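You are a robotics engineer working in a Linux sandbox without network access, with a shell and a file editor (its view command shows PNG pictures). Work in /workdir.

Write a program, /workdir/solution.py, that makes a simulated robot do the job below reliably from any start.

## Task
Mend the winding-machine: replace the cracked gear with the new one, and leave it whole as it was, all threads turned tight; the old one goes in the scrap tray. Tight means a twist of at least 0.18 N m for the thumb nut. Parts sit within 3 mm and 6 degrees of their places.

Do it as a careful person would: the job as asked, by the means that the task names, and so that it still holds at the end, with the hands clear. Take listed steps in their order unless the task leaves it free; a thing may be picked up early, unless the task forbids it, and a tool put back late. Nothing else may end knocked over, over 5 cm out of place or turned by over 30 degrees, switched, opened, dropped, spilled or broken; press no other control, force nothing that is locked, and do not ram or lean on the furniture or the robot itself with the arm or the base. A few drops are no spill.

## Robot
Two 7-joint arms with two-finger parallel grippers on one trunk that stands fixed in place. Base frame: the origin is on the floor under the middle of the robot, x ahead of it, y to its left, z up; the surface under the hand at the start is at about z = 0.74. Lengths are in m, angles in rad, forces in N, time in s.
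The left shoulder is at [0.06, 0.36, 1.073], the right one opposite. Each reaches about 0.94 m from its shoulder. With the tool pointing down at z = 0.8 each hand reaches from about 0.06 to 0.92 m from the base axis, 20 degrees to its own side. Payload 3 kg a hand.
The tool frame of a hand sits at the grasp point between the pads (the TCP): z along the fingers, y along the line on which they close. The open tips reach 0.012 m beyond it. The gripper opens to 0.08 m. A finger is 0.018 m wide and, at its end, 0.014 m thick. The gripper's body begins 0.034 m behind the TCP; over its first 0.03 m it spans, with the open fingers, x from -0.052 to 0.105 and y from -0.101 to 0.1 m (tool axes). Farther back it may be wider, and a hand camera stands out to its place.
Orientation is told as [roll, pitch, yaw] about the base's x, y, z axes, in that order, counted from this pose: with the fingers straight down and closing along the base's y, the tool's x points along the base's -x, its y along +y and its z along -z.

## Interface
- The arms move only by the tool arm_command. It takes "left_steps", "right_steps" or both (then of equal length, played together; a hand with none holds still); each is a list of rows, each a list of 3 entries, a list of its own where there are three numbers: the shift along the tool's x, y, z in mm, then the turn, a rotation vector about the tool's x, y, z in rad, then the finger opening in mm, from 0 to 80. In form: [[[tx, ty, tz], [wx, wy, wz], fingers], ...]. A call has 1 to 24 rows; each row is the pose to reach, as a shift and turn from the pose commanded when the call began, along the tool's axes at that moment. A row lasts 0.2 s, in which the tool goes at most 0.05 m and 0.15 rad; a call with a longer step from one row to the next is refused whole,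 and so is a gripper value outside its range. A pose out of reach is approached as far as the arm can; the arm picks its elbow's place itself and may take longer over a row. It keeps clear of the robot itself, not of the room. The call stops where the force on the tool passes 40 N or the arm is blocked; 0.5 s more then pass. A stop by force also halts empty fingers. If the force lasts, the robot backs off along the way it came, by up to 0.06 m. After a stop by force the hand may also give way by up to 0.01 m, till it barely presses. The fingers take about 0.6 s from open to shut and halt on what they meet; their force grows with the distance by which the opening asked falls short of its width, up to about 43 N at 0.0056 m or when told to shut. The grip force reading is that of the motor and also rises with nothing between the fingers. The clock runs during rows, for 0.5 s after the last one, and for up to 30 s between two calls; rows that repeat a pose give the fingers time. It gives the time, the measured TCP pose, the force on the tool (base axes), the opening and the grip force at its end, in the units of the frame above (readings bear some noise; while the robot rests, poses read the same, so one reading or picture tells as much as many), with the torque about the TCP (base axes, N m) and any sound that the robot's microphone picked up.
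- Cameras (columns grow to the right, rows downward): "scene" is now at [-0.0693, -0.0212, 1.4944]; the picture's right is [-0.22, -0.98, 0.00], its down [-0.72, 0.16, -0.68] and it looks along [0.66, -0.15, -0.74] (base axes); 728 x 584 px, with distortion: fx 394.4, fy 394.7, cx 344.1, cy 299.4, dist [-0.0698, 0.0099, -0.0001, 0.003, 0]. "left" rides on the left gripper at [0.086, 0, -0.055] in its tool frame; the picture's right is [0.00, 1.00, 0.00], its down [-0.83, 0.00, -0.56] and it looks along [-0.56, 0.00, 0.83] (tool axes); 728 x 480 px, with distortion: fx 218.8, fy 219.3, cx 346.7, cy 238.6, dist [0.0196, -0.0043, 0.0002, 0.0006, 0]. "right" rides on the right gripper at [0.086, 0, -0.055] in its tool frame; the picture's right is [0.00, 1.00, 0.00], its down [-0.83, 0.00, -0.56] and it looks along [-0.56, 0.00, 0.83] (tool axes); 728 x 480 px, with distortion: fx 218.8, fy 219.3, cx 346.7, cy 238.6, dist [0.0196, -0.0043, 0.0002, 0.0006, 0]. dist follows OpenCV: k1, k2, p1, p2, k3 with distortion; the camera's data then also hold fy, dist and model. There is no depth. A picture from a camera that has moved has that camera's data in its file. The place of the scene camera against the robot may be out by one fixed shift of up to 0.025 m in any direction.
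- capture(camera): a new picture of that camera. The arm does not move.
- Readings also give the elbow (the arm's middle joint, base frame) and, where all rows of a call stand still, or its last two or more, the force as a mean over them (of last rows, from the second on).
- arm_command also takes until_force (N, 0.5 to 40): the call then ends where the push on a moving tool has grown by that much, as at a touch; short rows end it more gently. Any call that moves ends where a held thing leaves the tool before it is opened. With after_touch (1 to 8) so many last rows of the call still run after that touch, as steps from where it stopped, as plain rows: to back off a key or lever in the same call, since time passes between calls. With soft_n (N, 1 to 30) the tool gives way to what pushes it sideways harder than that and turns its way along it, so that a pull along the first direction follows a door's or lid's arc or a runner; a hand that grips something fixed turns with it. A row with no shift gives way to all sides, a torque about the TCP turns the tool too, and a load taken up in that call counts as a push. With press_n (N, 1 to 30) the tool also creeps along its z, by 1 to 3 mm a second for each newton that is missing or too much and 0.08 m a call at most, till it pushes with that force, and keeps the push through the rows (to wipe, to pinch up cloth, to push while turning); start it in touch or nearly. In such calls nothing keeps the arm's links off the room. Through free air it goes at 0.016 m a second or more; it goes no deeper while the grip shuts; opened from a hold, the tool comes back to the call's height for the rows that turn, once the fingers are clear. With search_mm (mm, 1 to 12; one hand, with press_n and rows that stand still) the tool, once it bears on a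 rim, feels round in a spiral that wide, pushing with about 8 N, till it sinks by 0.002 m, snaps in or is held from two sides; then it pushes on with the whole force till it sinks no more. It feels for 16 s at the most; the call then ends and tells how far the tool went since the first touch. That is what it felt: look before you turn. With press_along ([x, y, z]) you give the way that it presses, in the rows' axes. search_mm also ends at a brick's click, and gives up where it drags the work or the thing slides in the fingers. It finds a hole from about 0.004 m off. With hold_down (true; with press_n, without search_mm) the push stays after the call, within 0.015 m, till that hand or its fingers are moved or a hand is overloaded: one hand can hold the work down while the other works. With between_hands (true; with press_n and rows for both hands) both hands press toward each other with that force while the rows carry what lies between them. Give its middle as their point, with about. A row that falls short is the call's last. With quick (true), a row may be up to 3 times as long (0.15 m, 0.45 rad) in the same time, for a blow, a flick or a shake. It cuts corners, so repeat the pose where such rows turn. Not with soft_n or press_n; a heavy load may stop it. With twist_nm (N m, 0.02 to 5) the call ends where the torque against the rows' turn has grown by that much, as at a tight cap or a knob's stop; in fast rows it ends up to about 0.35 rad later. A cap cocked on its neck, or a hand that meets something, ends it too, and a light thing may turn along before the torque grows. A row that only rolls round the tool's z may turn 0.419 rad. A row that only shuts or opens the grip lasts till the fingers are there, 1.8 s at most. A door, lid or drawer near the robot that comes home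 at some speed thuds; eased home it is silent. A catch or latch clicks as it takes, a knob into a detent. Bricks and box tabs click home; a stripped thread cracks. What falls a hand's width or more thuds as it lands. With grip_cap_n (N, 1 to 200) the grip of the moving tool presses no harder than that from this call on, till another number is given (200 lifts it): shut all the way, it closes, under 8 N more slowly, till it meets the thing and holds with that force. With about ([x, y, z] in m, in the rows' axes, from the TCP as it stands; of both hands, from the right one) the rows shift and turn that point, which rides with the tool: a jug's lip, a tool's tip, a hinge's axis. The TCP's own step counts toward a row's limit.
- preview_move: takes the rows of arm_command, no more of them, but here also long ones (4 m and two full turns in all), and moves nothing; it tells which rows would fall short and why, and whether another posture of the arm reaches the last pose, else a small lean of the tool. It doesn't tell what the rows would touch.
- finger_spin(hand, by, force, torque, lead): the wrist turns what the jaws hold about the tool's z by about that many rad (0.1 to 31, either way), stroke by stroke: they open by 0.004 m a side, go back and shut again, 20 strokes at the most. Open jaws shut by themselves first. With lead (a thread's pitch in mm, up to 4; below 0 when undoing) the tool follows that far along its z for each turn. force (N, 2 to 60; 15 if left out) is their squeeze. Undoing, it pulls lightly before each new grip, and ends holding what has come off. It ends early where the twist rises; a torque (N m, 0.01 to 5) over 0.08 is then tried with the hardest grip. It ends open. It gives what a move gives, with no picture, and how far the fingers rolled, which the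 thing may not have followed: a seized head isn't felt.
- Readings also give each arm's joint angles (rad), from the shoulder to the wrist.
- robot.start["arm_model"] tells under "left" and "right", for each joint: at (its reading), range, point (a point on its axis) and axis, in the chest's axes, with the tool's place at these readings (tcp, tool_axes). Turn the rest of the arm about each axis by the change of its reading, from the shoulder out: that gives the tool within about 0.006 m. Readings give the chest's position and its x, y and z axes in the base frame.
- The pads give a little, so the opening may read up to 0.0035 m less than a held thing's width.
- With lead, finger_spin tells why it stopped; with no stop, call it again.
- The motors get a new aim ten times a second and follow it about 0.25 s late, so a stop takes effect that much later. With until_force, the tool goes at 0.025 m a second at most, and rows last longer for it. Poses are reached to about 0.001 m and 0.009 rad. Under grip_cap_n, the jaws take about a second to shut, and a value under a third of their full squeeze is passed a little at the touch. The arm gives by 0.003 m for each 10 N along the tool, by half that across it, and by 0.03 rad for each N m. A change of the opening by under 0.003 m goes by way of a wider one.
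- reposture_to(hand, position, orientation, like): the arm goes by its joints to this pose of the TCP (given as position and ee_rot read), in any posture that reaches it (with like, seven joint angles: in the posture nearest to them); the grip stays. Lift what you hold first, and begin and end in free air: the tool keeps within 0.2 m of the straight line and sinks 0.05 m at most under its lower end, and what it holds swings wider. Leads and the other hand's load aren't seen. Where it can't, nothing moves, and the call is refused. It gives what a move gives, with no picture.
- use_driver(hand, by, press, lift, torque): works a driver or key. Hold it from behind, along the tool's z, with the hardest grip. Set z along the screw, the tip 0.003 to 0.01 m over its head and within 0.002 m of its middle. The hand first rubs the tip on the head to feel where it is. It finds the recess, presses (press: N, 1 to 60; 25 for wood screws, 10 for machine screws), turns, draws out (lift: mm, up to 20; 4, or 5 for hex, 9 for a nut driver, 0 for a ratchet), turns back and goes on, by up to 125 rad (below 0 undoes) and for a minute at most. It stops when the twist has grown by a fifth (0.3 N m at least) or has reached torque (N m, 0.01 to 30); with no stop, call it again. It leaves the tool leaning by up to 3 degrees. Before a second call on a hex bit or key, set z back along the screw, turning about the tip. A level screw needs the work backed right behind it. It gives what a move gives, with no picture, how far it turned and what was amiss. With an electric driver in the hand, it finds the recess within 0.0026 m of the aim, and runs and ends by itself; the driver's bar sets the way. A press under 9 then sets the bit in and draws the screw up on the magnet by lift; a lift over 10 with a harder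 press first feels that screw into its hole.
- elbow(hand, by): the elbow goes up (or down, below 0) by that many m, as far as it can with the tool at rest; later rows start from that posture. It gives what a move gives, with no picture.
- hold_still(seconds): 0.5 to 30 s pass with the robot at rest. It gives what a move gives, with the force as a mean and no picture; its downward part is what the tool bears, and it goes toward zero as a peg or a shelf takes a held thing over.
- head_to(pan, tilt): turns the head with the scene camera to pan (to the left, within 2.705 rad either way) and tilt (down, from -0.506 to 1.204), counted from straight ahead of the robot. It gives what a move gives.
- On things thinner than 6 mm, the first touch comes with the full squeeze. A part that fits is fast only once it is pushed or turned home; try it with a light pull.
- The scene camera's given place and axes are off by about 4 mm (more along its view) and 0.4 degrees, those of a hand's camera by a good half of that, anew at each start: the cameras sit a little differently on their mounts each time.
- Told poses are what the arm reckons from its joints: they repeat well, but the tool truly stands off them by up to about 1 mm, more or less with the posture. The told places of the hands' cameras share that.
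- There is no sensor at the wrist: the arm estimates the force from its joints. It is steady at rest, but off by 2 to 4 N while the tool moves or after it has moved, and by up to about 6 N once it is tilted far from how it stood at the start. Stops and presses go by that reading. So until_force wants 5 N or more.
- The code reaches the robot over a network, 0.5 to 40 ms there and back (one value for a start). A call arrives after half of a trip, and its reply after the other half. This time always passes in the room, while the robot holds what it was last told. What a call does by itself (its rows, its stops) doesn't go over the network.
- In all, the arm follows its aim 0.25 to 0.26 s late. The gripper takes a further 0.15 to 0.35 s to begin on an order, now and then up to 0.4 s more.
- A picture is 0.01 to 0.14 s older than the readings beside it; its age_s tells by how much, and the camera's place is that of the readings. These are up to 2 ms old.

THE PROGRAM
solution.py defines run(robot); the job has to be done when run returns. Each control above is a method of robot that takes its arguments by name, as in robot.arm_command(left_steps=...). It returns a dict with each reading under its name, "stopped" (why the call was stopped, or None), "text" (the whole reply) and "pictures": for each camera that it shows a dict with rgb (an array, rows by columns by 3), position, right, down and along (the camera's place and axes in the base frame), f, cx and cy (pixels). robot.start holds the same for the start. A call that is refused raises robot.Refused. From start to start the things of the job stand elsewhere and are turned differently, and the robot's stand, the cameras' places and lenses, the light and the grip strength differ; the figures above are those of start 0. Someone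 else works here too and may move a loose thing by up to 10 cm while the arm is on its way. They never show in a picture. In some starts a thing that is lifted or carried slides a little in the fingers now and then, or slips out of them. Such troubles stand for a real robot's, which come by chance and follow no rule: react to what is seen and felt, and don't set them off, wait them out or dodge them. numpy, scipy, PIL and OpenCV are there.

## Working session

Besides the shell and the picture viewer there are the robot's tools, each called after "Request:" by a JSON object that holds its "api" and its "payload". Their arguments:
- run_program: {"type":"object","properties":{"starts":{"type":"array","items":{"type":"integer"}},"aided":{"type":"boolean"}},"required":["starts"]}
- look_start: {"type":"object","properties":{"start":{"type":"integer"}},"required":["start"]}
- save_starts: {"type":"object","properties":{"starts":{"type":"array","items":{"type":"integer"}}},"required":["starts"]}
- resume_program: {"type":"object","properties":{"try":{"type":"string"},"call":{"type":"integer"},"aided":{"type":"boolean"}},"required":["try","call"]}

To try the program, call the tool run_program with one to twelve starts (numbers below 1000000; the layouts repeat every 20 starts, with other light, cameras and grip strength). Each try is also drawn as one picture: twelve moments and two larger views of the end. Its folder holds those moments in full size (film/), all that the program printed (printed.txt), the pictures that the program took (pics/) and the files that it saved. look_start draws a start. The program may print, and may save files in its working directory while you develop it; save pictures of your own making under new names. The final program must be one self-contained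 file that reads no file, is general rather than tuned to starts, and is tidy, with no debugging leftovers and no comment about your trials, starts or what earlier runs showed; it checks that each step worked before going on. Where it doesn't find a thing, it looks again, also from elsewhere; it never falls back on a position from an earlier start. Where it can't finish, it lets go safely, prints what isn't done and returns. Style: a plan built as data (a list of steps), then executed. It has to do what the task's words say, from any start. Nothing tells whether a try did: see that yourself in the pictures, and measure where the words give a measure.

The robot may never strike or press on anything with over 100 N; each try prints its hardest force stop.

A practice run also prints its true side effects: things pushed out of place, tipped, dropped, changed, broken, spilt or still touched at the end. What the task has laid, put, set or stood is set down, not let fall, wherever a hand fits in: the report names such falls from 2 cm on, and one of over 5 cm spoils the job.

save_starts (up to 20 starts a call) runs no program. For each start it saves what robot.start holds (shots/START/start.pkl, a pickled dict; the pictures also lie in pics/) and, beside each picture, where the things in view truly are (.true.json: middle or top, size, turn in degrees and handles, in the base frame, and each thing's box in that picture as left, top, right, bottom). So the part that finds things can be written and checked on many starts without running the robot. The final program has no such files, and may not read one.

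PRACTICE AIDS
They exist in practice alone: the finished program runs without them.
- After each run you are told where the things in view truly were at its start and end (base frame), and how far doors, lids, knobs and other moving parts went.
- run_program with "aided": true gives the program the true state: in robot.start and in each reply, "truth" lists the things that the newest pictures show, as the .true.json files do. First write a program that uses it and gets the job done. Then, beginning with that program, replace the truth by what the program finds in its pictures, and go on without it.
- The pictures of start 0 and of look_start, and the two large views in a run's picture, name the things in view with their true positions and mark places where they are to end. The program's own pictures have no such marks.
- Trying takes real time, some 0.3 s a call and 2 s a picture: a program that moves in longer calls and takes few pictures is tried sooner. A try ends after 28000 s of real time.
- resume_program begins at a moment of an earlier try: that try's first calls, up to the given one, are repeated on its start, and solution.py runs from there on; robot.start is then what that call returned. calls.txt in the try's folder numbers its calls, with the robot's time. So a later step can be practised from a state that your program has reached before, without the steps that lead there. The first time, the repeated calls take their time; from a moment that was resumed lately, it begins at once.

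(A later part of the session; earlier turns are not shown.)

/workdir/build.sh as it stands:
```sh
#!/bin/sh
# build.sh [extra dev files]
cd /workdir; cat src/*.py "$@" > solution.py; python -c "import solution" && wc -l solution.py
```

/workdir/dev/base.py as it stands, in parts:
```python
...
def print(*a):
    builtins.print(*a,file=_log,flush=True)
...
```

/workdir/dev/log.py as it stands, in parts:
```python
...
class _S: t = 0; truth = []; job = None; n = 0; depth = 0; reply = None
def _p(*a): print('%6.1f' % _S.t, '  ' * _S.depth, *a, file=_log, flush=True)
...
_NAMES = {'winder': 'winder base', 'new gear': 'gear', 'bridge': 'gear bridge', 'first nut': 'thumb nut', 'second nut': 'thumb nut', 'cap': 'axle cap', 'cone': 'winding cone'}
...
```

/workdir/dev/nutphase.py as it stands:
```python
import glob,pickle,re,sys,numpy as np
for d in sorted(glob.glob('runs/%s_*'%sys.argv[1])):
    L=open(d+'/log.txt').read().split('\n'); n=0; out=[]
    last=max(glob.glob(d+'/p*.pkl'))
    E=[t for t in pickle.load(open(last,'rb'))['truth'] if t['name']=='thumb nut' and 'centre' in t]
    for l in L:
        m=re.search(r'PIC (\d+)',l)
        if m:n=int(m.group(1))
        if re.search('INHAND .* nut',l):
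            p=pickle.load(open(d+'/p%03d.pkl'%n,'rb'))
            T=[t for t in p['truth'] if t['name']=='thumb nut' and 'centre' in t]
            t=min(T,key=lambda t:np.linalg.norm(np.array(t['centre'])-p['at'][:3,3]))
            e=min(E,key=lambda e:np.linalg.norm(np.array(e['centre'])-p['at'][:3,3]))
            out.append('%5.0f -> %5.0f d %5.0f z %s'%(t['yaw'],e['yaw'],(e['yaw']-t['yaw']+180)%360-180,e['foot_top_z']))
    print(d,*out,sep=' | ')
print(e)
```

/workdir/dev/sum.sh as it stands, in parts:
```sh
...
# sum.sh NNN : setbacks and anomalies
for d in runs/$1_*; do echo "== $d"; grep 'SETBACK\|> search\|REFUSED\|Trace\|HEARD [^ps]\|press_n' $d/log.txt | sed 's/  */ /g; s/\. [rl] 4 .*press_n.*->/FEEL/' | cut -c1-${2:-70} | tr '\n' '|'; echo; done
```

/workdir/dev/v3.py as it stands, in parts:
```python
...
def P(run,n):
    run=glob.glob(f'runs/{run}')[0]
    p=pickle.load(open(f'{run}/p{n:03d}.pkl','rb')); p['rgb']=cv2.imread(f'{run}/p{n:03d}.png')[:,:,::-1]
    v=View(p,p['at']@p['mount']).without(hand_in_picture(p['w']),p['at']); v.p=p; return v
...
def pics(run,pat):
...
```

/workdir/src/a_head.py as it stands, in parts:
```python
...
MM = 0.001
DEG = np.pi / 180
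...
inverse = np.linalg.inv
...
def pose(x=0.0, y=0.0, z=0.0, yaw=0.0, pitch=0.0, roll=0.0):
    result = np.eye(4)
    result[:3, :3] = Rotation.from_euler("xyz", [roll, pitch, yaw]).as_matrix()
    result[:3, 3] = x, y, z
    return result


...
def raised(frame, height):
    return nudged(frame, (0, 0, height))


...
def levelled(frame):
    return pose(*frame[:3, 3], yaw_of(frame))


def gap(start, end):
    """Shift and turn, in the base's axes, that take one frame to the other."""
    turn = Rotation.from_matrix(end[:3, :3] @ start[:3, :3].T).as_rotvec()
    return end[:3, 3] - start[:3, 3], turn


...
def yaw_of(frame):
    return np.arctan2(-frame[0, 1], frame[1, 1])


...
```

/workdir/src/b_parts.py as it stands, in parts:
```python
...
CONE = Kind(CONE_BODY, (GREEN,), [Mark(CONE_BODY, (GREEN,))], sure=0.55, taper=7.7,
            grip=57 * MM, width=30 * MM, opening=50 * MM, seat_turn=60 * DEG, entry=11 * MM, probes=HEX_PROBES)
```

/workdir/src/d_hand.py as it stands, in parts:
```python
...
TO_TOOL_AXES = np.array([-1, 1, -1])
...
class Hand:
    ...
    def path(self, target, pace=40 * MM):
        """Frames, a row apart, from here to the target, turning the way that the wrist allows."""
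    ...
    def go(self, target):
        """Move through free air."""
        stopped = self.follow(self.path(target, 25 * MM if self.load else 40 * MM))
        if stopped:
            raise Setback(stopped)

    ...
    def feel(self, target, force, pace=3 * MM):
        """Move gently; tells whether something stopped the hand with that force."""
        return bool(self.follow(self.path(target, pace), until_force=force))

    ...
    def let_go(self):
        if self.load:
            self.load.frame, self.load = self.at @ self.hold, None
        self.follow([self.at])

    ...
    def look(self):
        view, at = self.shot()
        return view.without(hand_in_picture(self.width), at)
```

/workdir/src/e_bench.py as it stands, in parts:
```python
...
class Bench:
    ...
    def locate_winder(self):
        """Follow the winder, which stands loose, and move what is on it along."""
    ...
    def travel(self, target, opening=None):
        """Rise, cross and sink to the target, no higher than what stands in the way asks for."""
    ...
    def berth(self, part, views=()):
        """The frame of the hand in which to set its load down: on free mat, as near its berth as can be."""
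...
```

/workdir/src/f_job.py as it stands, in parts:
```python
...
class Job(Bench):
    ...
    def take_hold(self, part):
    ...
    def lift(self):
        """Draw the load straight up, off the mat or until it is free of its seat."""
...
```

```bash
cd /workdir && for s in 32 34 37 26 52; do echo == $s; grep -B5 -A0 'SETBACK.*not in the fingers' runs/013_start$s/log.txt | sed 's/  */ /g' | cut -c1-260; done; for s in 31 51; do echo == $s; grep -n 'force on the tool' runs/013_start$s/log.txt | grep -v until_force | sed 's/  */ /g'| cut -c1-240 | head -3; done; python3 dev/nutphase.py 013
```

```text
== 32
 326.4 HELD bridge w35.3 (-0.2 0.0 -14.2 y-0.1 t0.0) ERR [0. 0.7 0.3] yaw 0.1 tilt 0
 326.4 > lift
 329.0 . r 10 [ 0.1 -0.1 -39.5] -0.00 0 {'until_force': 7.0} -> [ 636.1 -150.5 836.6] [ 0. 0.1 90.2] w35.3 g34 f [3.9 0.8 0.3] tz -0.08 q7 -0.988 
 329.0 > put_aside
 331.4 . r 7 [ -0.2 173.1 -0.4] 0.00 0 -> [ 462.4 -150.7 837.3] [-0.4 0. 90.1] w0.0 g24 f [2.3 1.1 1.7] tz 0.04 q7 -0.881 stopped in row 7 (right hand): the held thing left the tool; the commanded pose is now the measured one 
 331.4 SETBACK the bridge is not in the fingers
== 34
 376.1 HELD cracked gear w13.6 (-0.4 0.0 -37.0 y0.3 t0.5) ERR [0.7 0.2 0.4] yaw -0.1 tilt 0
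 376.1 > lift
 377.0 . l 2 [ 0. -0. -6.] 0.00 0 {'until_force': 7.0} -> [686.2 41.5 794.5] [-0.4 0.2 0.6] w13.6 g33 f [ 0.5 -1. -3.3] tz -0.02 q7 0.487 
 378.0 . l 1 [ 0.1 -0.2 -23.6] -0.00 0 -> [685.5 41. 818.5] [-0.4 0.2 0.6] w13.6 g33 f [ 0.9 -1.1 -1.6] tz 0.02 q7 0.489 
 379.7 . l 6 [-28.2 144.4 -0.7] 0.01 0 -> [712. 185. 819.3] [-0.4 -0.1 -0.1] w0.0 g25 f [ 0.4 -0.5 -0.3] tz 0.15 q7 0.258 
 379.7 SETBACK the cracked gear is not in the fingers
== 37
 93.0 HELD crank w27.5 (-0.3 0.0 -14.1 y0.0 t4.2) ERR [0.9 0. 1.9] yaw 0.5 tilt 3
 93.0 > lift
 95.2 . r 8 [ 0.1 0.1 -30. ] -0.00 0 {'until_force': 7.0} -> [ 686.7 -120.2 837.7] [ 0.1 0.1 -29.5] w20.4 g0 f [-0.8 -0.4 -1.8] tz -0.24 q7 0.888 
 95.2 > put_aside
 96.3 . r 8 [ 9.9 -188.3 -1.6] 0.01 0 -> [ 675.2 -140.2 838.5] [ 0.1 0.1 -29.6] w0.0 g29 f [ 0.6 -0.4 -0.1] tz -0.21 q7 0.866 stopped in row 3 (right hand): the held thing left the tool; the commanded pose is now the measured one 
 96.3 SETBACK the crank is not in the fingers
== 26
 293.2 . r 5 [13. 12.4 -0.1] 0.67 0 -> [535.5 36.2 832.5] [ 0.9 0.5 11.6] w24.6 g39 f [-1.1 0.2 -0.4] tz -0.07 q7 0.552 
 294.1 . r 2 [-0.9 -1. 33.1] -0.00 0 -> [535.7 36.1 799.2] [ 0.9 0.5 11.2] w24.6 g39 f [-1.4 1.2 0.1] tz -0.14 q7 0.565 
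 294.1 PIC 25 right
 294.9 . r 1 [-0.6 -0.6 17.8] -0.01 0 -> [536.9 36.6 781.6] [ 1.6 0.9 11.7] w24.9 g0 f [-1.3 0.3 0. ] tz -0.03 q7 0.546 
 295.7 . r 9 [ 0.6 -1.1 20.2] 0.00 0 {'until_force': 6} -> [538.9 36. 788.8] [ 1.7 0.5 11.6] w0.0 g29 f [-0.5 -1.1 9.7] tz -0.02 q7 0.546 stopped in row 1 (right hand): the force on the tool changed by as much as was asked; the commanded pose now l 
 295.7 SETBACK the second nut is not in the fingers
== 52
 94.8 > lift
 96.9 . r 8 [ -0.3 -0.1 -29.5] -0.00 0 {'until_force': 7.0} -> [ 634.9 -120.8 836.9] [ -0.3 -0.5 -29.3] w27.5 g31 f [ 1.6 -0.1 -2. ] tz -0.04 q7 0.909 
 96.9 > put_aside
 99.2 . r 8 [ 10.5 -186.8 0.3] 0.01 0 -> [ 534.5 -277.5 836.7] [ -0.3 -0.2 -29.8] w27.5 g31 f [ 0.2 -0.1 -0.7] tz 0.06 q7 0.677 
 100.1 . r 2 [-0.4 -0.8 41. ] -0.00 0 -> [ 534.5 -279. 795. ] [ -0.1 -0.6 -29.8] w0.0 g24 f [0.8 1.3 2. ] tz -0.05 q7 0.667 
 100.1 SETBACK the crank is not in the fingers
--
 114.7 SIGHT crank (533.8 -278.6 752.0 y-31.2 t4.0) moved [ 1. -0.2 -0. ] share 0.90 ERR [-0.3 -0.2 2. ] yaw -0.2 tilt 4
 115.5 . r 1 [-1.3 1.5 -0. ] -0.00 44.0 -> [ 534. -278.1 820.6] [ -0.5 0.1 -31.2] w44.2 g0 f [0.5 0.6 0.8] tz 0.11 q7 0.7 
 116.2 . r 1 [-0.1 -0.6 -0.1] 0.00 44.0 -> [ 533.6 -278.7 820.8] [ 0.2 -0.1 -31.1] w44.2 g0 f [0.3 1. 0.2] tz 0.08 q7 0.686 
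 119.2 . r 12 [-0. -0. 55.3] 0.00 44.0 {'until_force': 12} -> [ 533.9 -278.9 765.6] [ 0.2 -0.1 -31.2] w44.2 g0 f [0.7 0.7 0.7] tz -0.02 q7 0.672 
 120.3 . r 1 [-0. -0. -0.] 0.00 0 {'grip_cap_n': 200.0} -> [ 533.9 -278.9 765.6] [ 0.2 -0.1 -31.2] w0.0 g25 f [0.5 0.8 0.4] tz 0.0 q7 0.672 
 120.3 SETBACK the crank is not in the fingers
== 31
== 51
runs/013_start21 |  -123 ->  -152 d   -29 z [0.791, 0.807] |  -136 ->  -170 d   -34 z [0.791, 0.807]
runs/013_start23 |   -93 ->  -125 d   -32 z [0.791, 0.807] |  -124 ->  -159 d   -35 z [0.791, 0.807]
runs/013_start26
runs/013_start31 |  -106 ->  -130 d   -24 z [0.791, 0.807] |  -137 ->  -167 d   -30 z [0.791, 0.807]
runs/013_start32
runs/013_start34
runs/013_start35 |   -94 ->  -126 d   -32 z [0.791, 0.807] |  -123 ->  -154 d   -31 z [0.791, 0.807]
runs/013_start37
runs/013_start38 |  -108 ->  -142 d   -34 z [0.791, 0.807] |  -124 ->  -162 d   -38 z [0.791, 0.807]
runs/013_start39 |  -106 ->  -137 d   -31 z [0.791, 0.807] |  -128 ->  -164 d   -36 z [0.791, 0.807]
runs/013_start51
runs/013_start52 |   -65 ->   -98 d   -33 z [0.791, 0.807] |  -123 ->  -149 d   -26 z [0.791, 0.807]
{'name': 'thumb nut', 'centre': [0.635, -0.052, 0.799], 'size': [0.026, 0.026, 0.016], 'yaw': -149.0, 'tilt': 0, 'foot_top_z': [0.791, 0.807]}
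```

```bash
cd /workdir && cat > /tmp/a.py <<'E'
exec(open('dev/v3.py').read())
ims=[]
for s,nm in ((32,'gear bridge'),(34,'cracked gear'),(37,'crank'),(26,'thumb nut')):
    r='013_start%d'%s
    n=pics(r,'not in the fingers')[0]+1
    v=P(r,n); ims.append(v.rgb[::-1,::-1,::-1].astype(np.uint8)[140:])
    print(s,n,[t for t in v.p['truth'] if t['name']==nm])
cv2.imwrite('v/c.png',np.vstack([np.hstack(ims[:2]),np.hstack(ims[2:])]))
E
python3 /tmp/a.py
```

```text
32 34 [{'name': 'gear bridge', 'centre': [0.56, -0.15, 0.769], 'size': [0.232, 0.036, 0.008], 'yaw': -87.0, 'tilt': 105, 'foot_top_z': [0.751, 0.788]}]
34 39 [{'name': 'cracked gear', 'centre': [0.705, 0.134, 0.784], 'size': [0.113, 0.108, 0.035], 'yaw': -90.0, 'tilt': 12, 'foot_top_z': [0.755, 0.814]}]
37 17 [{'name': 'crank', 'centre': [0.65, -0.111, 0.809], 'size': [0.055, 0.028, 0.04], 'yaw': 167.0, 'tilt': 42, 'foot_top_z': [0.776, 0.843]}]
26 26 [{'name': 'thumb nut', 'centre': [0.533, 0.051, 0.764], 'size': [0.026, 0.026, 0.016], 'yaw': -171.0, 'tilt': 90, 'foot_top_z': [0.745, 0.782]}, {'name': 'thumb nut', 'centre': [0.535, -0.092, 0.759], 'size': [0.026, 0.026, 0.016], 'yaw': -122.0, 'tilt': 0, 'foot_top_z': [0.751, 0.767]}]
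```

View /workdir/v/c.png

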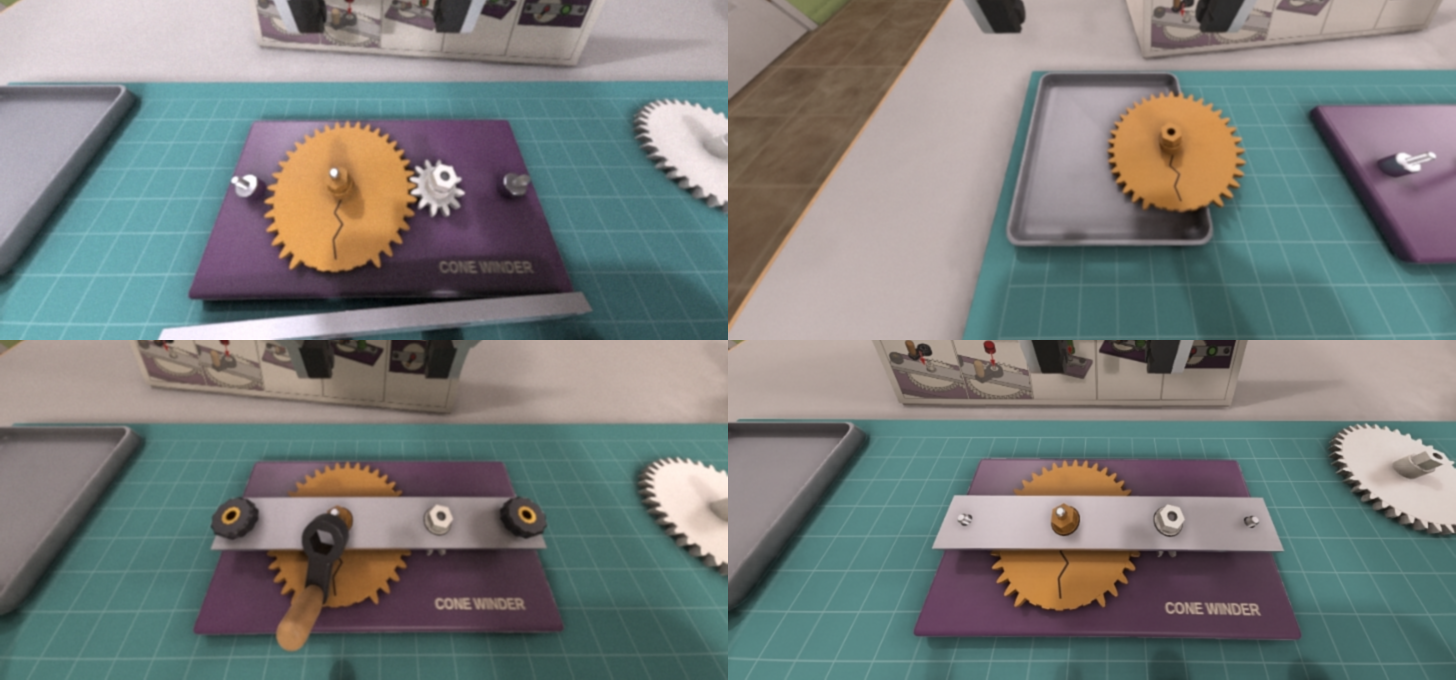

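```bash
cd /workdir && for s in 31 51; do echo == $s; grep 'stopped' runs/013_start$s/log.txt | grep -v 'changed by as much\|torque grew' | sed 's/  */ /g'| cut -c1-260 | head -3; done;  awk '/> fit new gear/{f=1} f' runs/013_start51/log.txt | sed 's/  */ /g' | awk '/> insert/{g=1} g' | cut -c1-165 | head -62
```

```text
== 31
 326.4 . r 9 [ 0.1 -0.5 20. ] 0.00 0 {'until_force': 6} -> [ 363.4 -150.9 765.5] [ 0.3 0. 90.1] w35.4 g37 f [-0.7 0.1 -2.1] tz 0.04 q7 -0.496 stopped in row 8 (right hand): the force on the tool passed its limit at 40 N (the readings are from after the 
== 51
 594.6 . r 4 [-0. 0. -0.] -0.00 0 {'press_n': 10.0, 'search_mm': 4} -> [ 530.3 -155.6 816.2] [-0.1 2.3 88.2] w35.6 g41 f [2. 0.3 1.4] tz 0.04 q7 -0.684 stopped in row 4 (right hand): it sank and bears again, or is held from two sides; the commanded pose is now
 660.1 . r 4 [-0. 0. -0.] -0.00 0 {'press_n': 10.0, 'search_mm': 4} -> [ 537.1 -156.5 810.2] [-0.1 0.9 91.6] w35.6 g42 f [-1.3 -0.6 2.3] tz 0.08 q7 -0.749 stopped in row 4 (right hand): it sank and bears again, or is held from two sides; the commanded pose is 
 668.7 . r 9 [ 0.1 -0.8 20.9] 0.00 0 {'until_force': 6} -> [ 362.8 -151.7 763.3] [ 0.3 0.4 90.2] w35.6 g41 f [ 0.3 -1.1 0.2] tz 0.08 q7 -0.272 stopped in row 8 (right hand): the force on the tool passed its limit at 40 N (the readings are from after the 
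 361.3 > insert new gear
 362.6 . r 3 [ 0.2 0.3 -66.5] 0.00 0 -> [ 506.1 -419.6 861.4] [ 0.2 0.2 13.9] w13.6 g41 f [ 0.2 -1. -0.6] tz 0.18 q7 -0.356 
 365.7 . r 13 [-99.3 283.3 1.1] 0.24 0 -> [ 534.9 -120.8 860.5] [ 0.1 -0.1 0. ] w13.6 g42 f [ 0.3 -1.4 0.3] tz -0.12 q7 0.585 
 365.7 > check_hold
 365.7 PIC 37 right
 365.7 INHAND new gear [ 0.1 -0.1 0.1 1.3 -0.7 2.2] share 0.76 ERR [-1. 0.3 0.4] yaw -0.0 tilt 0
 366.6 . r 1 [0.6 0. 3.4] 0.00 0 -> [ 535.4 -120.4 857.1] [ 0.1 -0.1 0. ] w13.6 g41 f [ 1.1 -1.2 0.3] tz 0.32 q7 0.588 
 367.3 . r 1 [ 1.1 -0.3 -0. ] 0.00 0 -> [ 534. -121.4 856.8] [ 0.1 -0.1 0. ] w13.6 g41 f [1.1 1.1 0. ] tz 0.24 q7 0.586 
 372.6 . r 24 [-0.1 0.4 47.7] 0.00 0 {'until_force': 7.0} -> [ 533.9 -120.5 809.6] [ 0.1 0.4 -0.5] w13.6 g41 f [-0.3 -0.1 -0.5] tz 0.22 q7 0.63 
 373.9 . r 5 [-0.5 -0.3 10.5] -0.01 0 {'until_force': 7.0} -> [ 534. -120.8 807.4] [ 0. -0.1 0.4] w13.6 g41 f [-0.7 -1. 0. ] tz 0.22 q7 0.628 stopped in row 4 (right
 373.9 INSERTED new gear turn None rel (-0.2 -0.1 0.3 y0.4 t0.2) ERR [-0.9 0.2 0.3] yaw -0.6 tilt 0
 374.6 . r 1 [-0. 0. 0.] 0.01 0 -> [ 534. -120.8 807.4] [ 0. -0.1 -0.1] w13.6 g41 f [-1.2 -0.4 1. ] tz 0.24 q7 0.635 
 375.8 . r 1 [-0. 0. -0.] -0.00 36.0 -> [ 534. -120.8 807.3] [ 0. -0.1 -0.1] w35.6 g0 f [-1.4 -0.5 1.3] tz 0.23 q7 0.635 
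 376.5 . r 1 [ -0. 0. -25.] -0.00 36.0 -> [ 533.8 -121.2 831.7] [ 0. -0.1 -0.1] w35.6 g0 f [-0.1 -1.8 -0.9] tz 0.04 q7 0.613 
 377.3 . r 1 [-0. 0. -3.4] -0.00 36.0 -> [ 534.1 -120.5 835.3] [ 0. -0.1 -0.1] w35.6 g0 f [2.2 0.7 0.7] tz 0.07 q7 0.609 
 378.4 . r 3 [-45.2 -30.2 -65.8] -0.00 36.0 -> [ 578.9 -151.4 901.1] [ 0.1 0. -0.1] w35.6 g0 f [ 0.6 -1.1 -2.7] tz 0.05 q7 0.468 
 378.4 PIC 38 right
 378.4 SIGHT winder (534.0 -150.5 751.1 y-0.0 t0.1) moved [-0.2 0.2 -0. ] share 0.90 ERR [0. 0.5 0.1] yaw -0.0 tilt 0
 378.4 SIGHT new gear (534.4 -120.8 769.5 y0.0 t0.0) moved [ 0.3 -0.3 0.5] share 0.76 ERR [-0.6 0.2 0.5] yaw 0.0 tilt 0
 378.4 > fit bridge
 379.3 . r 1 [-0.1 0.9 0. ] -0.00 36.0 -> [ 579.4 -150.3 901.1] [ 0. -0.1 -0.1] w35.6 g0 f [ 0.8 -0.7 -1.1] tz 0.19 q7 0.471 
 379.3 PIC 39 right
 379.3 SIGHT winder (534.0 -150.5 751.0 y-0.1 t0.1) moved [-0. -0. -0.1] share 0.92 ERR [ 0. 0.5 -0. ] yaw -0.1 tilt 0
 379.3 > take_hold bridge
 382.5 . r 12 [217.3 -1.3 65.8] -1.57 50.0 -> [ 362. -151.4 836.4] [ 0.1 -0.1 90.1] w49.6 g0 f [ 1.5 -0.6 -0.1] tz 0.25 q7 -0.944 
 383.4 . r 2 [-0.1 -0.3 49.4] 0.00 50.0 -> [ 361.8 -151.2 787.1] [ 0.2 0.2 90. ] w49.6 g0 f [0. 1.2 1.9] tz 0.36 q7 -0.62 
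 383.4 PIC 40 right
 383.4 SIGHT bridge (363.1 -152.6 750.9 y91.9 t0.0) moved [ 0.8 -1.4 -0. ] share 0.04 ERR [-14.9 -37.6 -0.1] yaw 2.9 tilt 0
 383.4 > search bridge
 386.5 . r 12 [ 0.2 -45.1 -114. ] 1.57 50.0 -> [ 408. -150.8 900.9] [ 0. -0.2 -0.3] w49.6 g0 f [ 0.8 0.1 -1. ] tz 0.0 q7 0.487 
 386.5 PIC 41 right
 386.5 SIGHT bridge (591.2 272.4 750.8 y-81.8 t0.0) moved [-3.8 -0.6 -0. ] share 0.02 ERR [204.2 362.4 -0.2] yaw -170.8 tilt 0
 386.5 SIGHT bridge (650.5 225.2 750.8 y173.1 t0.0) moved [-0.5 -3.8 -0. ] share 0.02 ERR [263.5 315.2 -0.2] yaw 84.1 tilt 0
 386.5 SIGHT bridge (629.3 211.4 750.8 y156.3 t0.0) moved [-13.7 -1.6 -0. ] share 0.09 ERR [242.3 301.4 -0.2] yaw 67.3 tilt 0
 386.5 SIGHT bridge (576.5 272.3 750.8 y-74.9 t0.0) moved [-2.5 -0.7 -0. ] share 0.01 ERR [189.5 362.3 -0.2] yaw -163.9 tilt 0
 386.5 SIGHT bridge (538.0 -151.3 783.0 y86.7 t0.1) moved [ 4. -0.9 0. ] share 0.28 ERR [151. -61.3 32. ] yaw -2.3 tilt 0
 386.5 SIGHT bridge (543.2 -151.8 783.0 y85.9 t0.1) moved [ 0.2 -0.5 0. ] share 0.22 ERR [156.2 -61.8 32. ] yaw -3.1 tilt 0
 386.5 SIGHT bridge (540.1 -151.7 783.0 y84.0 t0.1) moved [ 2.1 -5.4 0. ] share 0.21 ERR [153.1 -61.7 32. ] yaw -5.0 tilt 0
 386.5 SIGHT bridge (538.0 -151.4 783.0 y86.4 t0.1) moved [ 5. -0.1 0. ] share 0.30 ERR [151. -61.4 32. ] yaw -2.6 tilt 0
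 386.5 SIGHT bridge (540.1 -151.8 783.0 y83.8 t0.1) moved [2.1 4.5 0. ] share 0.21 ERR [153.1 -61.8 32. ] yaw -5.2 tilt 0
 388.9 . r 3 [105.6 -0.9 -50.5] -0.00 50.0 -> [ 301.4 -151.8 950.8] [-0.1 0.1 0. ] w49.6 g0 f [2.1 1. 0.5] tz 0.01 q7 0.461 
 388.9 PIC 42 right
 388.9 SIGHT bridge (386.8 -90.5 750.9 y-91.6 t0.0) moved [-4.2 0.5 0.1] share 0.80 ERR [-0.2 -0.5 -0.1] yaw 179.4 tilt 0
 388.9 SIGHT bridge (650.9 270.9 750.9 y-174.1 t0.0) moved [-0.1 1.9 0. ] share 0.10 ERR [263.9 360.9 -0.1] yaw 96.9 tilt 0
 388.9 SIGHT bridge (387.1 -84.0 750.9 y-91.6 t0.0) moved [ 0.1 -9. 0. ] share 0.40 ERR [ 0.1 6. -0.1] yaw 179.4 tilt 0
 388.9 SIGHT bridge (386.3 -109.0 750.9 y88.5 t0.0) moved [-4.7 -2. 0. ] share 0.41 ERR [ -0.7 -19. -0.1] yaw -0.5 tilt 0
 388.9 SIGHT bridge (538.5 -151.5 783.0 y86.5 t0.1) moved [ 4.5 -1.1 0. ] share 0.45 ERR [151.5 -61.5 32. ] yaw -2.5 tilt 0
 388.9 SIGHT bridge (386.8 -90.5 751.0 y-91.6 t0.0) moved [-0.1 -0. 0.1] share 0.80 ERR [-0.2 -0.5 -0. ] yaw 179.4 tilt 0
 393.3 . r 12 [-85.8 61.8 163.5] -1.54 50.0 -> [386.7 -90. 787.4] [ 0.1 -0.2 88.7] w49.6 g0 f [-0.5 -0.3 0.2] tz 0.15 q7 -0.576 
 393.3 PIC 43 right
 393.3 SIGHT bridge (386.7 -90.0 751.0 y-91.7 t0.0) moved [-0.2 0.4 0.1] share 0.79 ERR [-0.3 -0. 0. ] yaw 179.3 tilt 0
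 394.1 . r 1 [ 0. 0. -0.] 0.01 50.0 -> [387.1 -90.5 787.1] [-0.2 0.1 88. ] w49.6 g0 f [ 0.5 -1.9 0.8] tz 0.11 q7 -0.552 
 394.8 . r 1 [-0.5 0.4 -0.3] -0.01 50.0 -> [386.3 -89.5 787.1] [-0.1 0.1 88.6] w49.6 g0 f [ 1. -1.3 0.7] tz -0.04 q7 -0.557 
 396.3 . r 5 [ 0.5 -0.4 22.6] 0.00 50.0 {'until_force': 12} -> [386.8 -89.9 764.7] [ 0.2 0.1 88.1] w49.6 g0 f [1.8 0.7 2.3] tz 0.33 q7 -0.511 
 397.9 . r 1 [ 0. 0. -0.] 0.00 0 {'grip_cap_n': 200.0} -> [386.9 -90.2 765.1] [ 0.3 0.1 88.1] w35.4 g41 f [-0.1 1.3 4. ] tz 0.2 q7 -0.513 
 397.9 HELD bridge w35.4 (-0.1 0.0 -13.7 y-179.8 t0.2) ERR [-0.2 -0.3 0.4] yaw -179.7 tilt 0
 397.9 > lift
 398.8 . r 2 [ 0. 0. -6.] -0.00 0 {'until_force': 7.0} -> [386.4 -90.3 769.7] [ 0.2 0.1 88.1] w35.4 g41 f [ 0.5 -0.2 -2. ] tz 0.01 q7 -0.52 
 398.8 > insert bridge
 400.1 . r 3 [ 0.1 0.2 -67.1] 0.00 0 -> [386.9 -90.8 837.7] [ 0.3 0.1 88. ] w35.4 g41 f [-0.4 -1.4 -2.7] tz 0.1 q7 -0.716 
 405.4 . r 24 [ 54.6 -149. 0.4] 3.11 0 -> [ 533.8 -149.4 837.1] [ 0.4 0.2 -90.4] w35.4 g42 f [-1.8 0.1 0.6] tz 0.09 q7 -3.636 
 405.4 > check_hold
```

View /workdir/runs/013_start51/film.png

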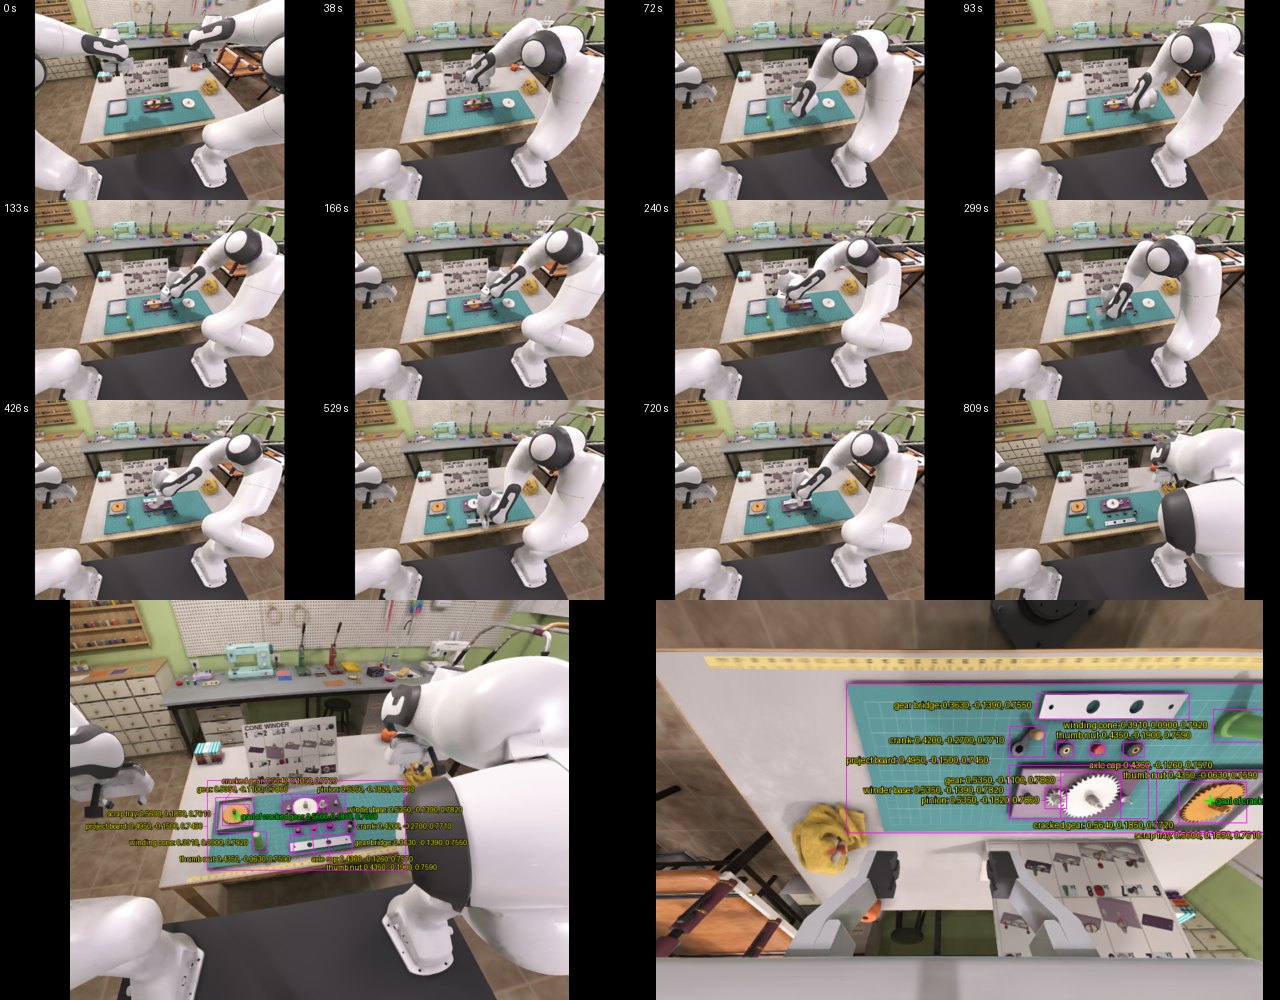

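```bash
cd /workdir && cat > dev/x2.py <<'E'
import zlib
def probe(job):
    hand = job.hand; R = job.robot
    rng = np.random.default_rng(zlib.crc32(R.start['pictures']['scene']['rgb'].tobytes())); job.rng = rng
    wx, wy, wz = job.winder.frame[:3, 3]
    _p('X ranges', R.start['arm_model']['right']['range'])
    top = pose(wx - .165, wy + .02, wz + .12, 90 * DEG)
    job.travel(top, 26 * MM)
    for yaw in (0, 90, 180, -90):
        for pitch in (-30, 50, 75):
            fr = hand.path(pose(wx - .1, wy, wz + .02, yaw * DEG) @ pose(pitch=pitch * DEG))
            fr = fr[::-1][::len(fr) // 12 + 1][::-1]
            rows = [gap(np.eye(4), inverse(hand.at) @ f) for f in fr]
            o = R.preview_move(right_steps=[[(TO_TOOL_AXES * a / MM).tolist(), (TO_TOOL_AXES * b).tolist(), 26] for a, b in rows])
            _p('X preview', yaw, pitch, {k: v for k, v in o.items() if k not in ('truth', 'pictures')})
    tests = [(p, 0) for p in (-40, -32, -26, -20, 0, 25, 35, 42, 48, 55, 62, 70, 80)] + [(0, r) for r in (-30, -22, 15, 22, 30)] + [(35, 15), (-18, 15)]
    for k in rng.permutation(len(tests))[:5]:
        p, r = tests[k]
        try:
            T = top @ pose(pitch=p * DEG) @ pose(roll=r * DEG)
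            hand.go(T); hand.go(raised(T, -.04 if p > 60 or p < -30 else -.065))
            hit = hand.feel(raised(T, -.125), 7, pace=2 * MM)
            up = hand.at[2, :3]
            _p('X touch', p, r, hit, 'h %.1f' % ((hand.at[2, 3] - wz) * 1000), 'up', up * 100, 'f', _S.reply['right_ft_force'], _S.reply['right_wrist_torque'])
            hand.go(T)
        except Setback as e: _p('X fail', p, r, e)
        hand.go(top)
def drop(job, part):
    hand, rng = job.hand, job.rng
    job.locate_winder(); job.take_hold(part); job.lift()
    to = job.berth(part); a = hand.at[:3, 3]; s = rng.uniform(.25, 1.0)
    spot = a + (to[:3, 3] - a) * s * (.5 if part.kind is CONE else 1); spot[2] = max(a[2], .9 if part.kind is CONE else .85)
    job.travel(pose(*spot, yaw_of(hand.at)))
    tilt = rng.choice([0, 45, 70])
    if tilt: hand.go(raised(hand.at, .02) @ pose(pitch=tilt * DEG))
    hand.let_go(); hand.go(raised(hand.at, .05)); hand.go(levelled(hand.at))
    hand.opening = .08; part.frame = None
    for yaw in (-70, 0, 90, 180):
        hand.go(pose(*spot[:2], .93, yaw * DEG)); job.look(); _p('X far', part.name)
    T = [t for t in _S.truth if t['name'] == _NAMES.get(part.name, part.name) and 'centre' in t]
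    _p('X truth', tilt, T)
    if T:
        for yaw in (180, 90, 0, -70):
            hand.go(pose(*T[0]['centre'][:2], .865, yaw * DEG) @ pose(.02)); job.look(); _p('X near', part.name)
    hand.go(pose(*hand.at[:2, 3], .92))
PLAN = PLAN[:1] + [(probe,), (drop, 'cone'), (drop, 'cap'), (drop, 'crank'), PLAN[-1]]
TRIES = 1
E
./build.sh dev/log.py dev/x2.py
```

```text
1300 solution.py
```

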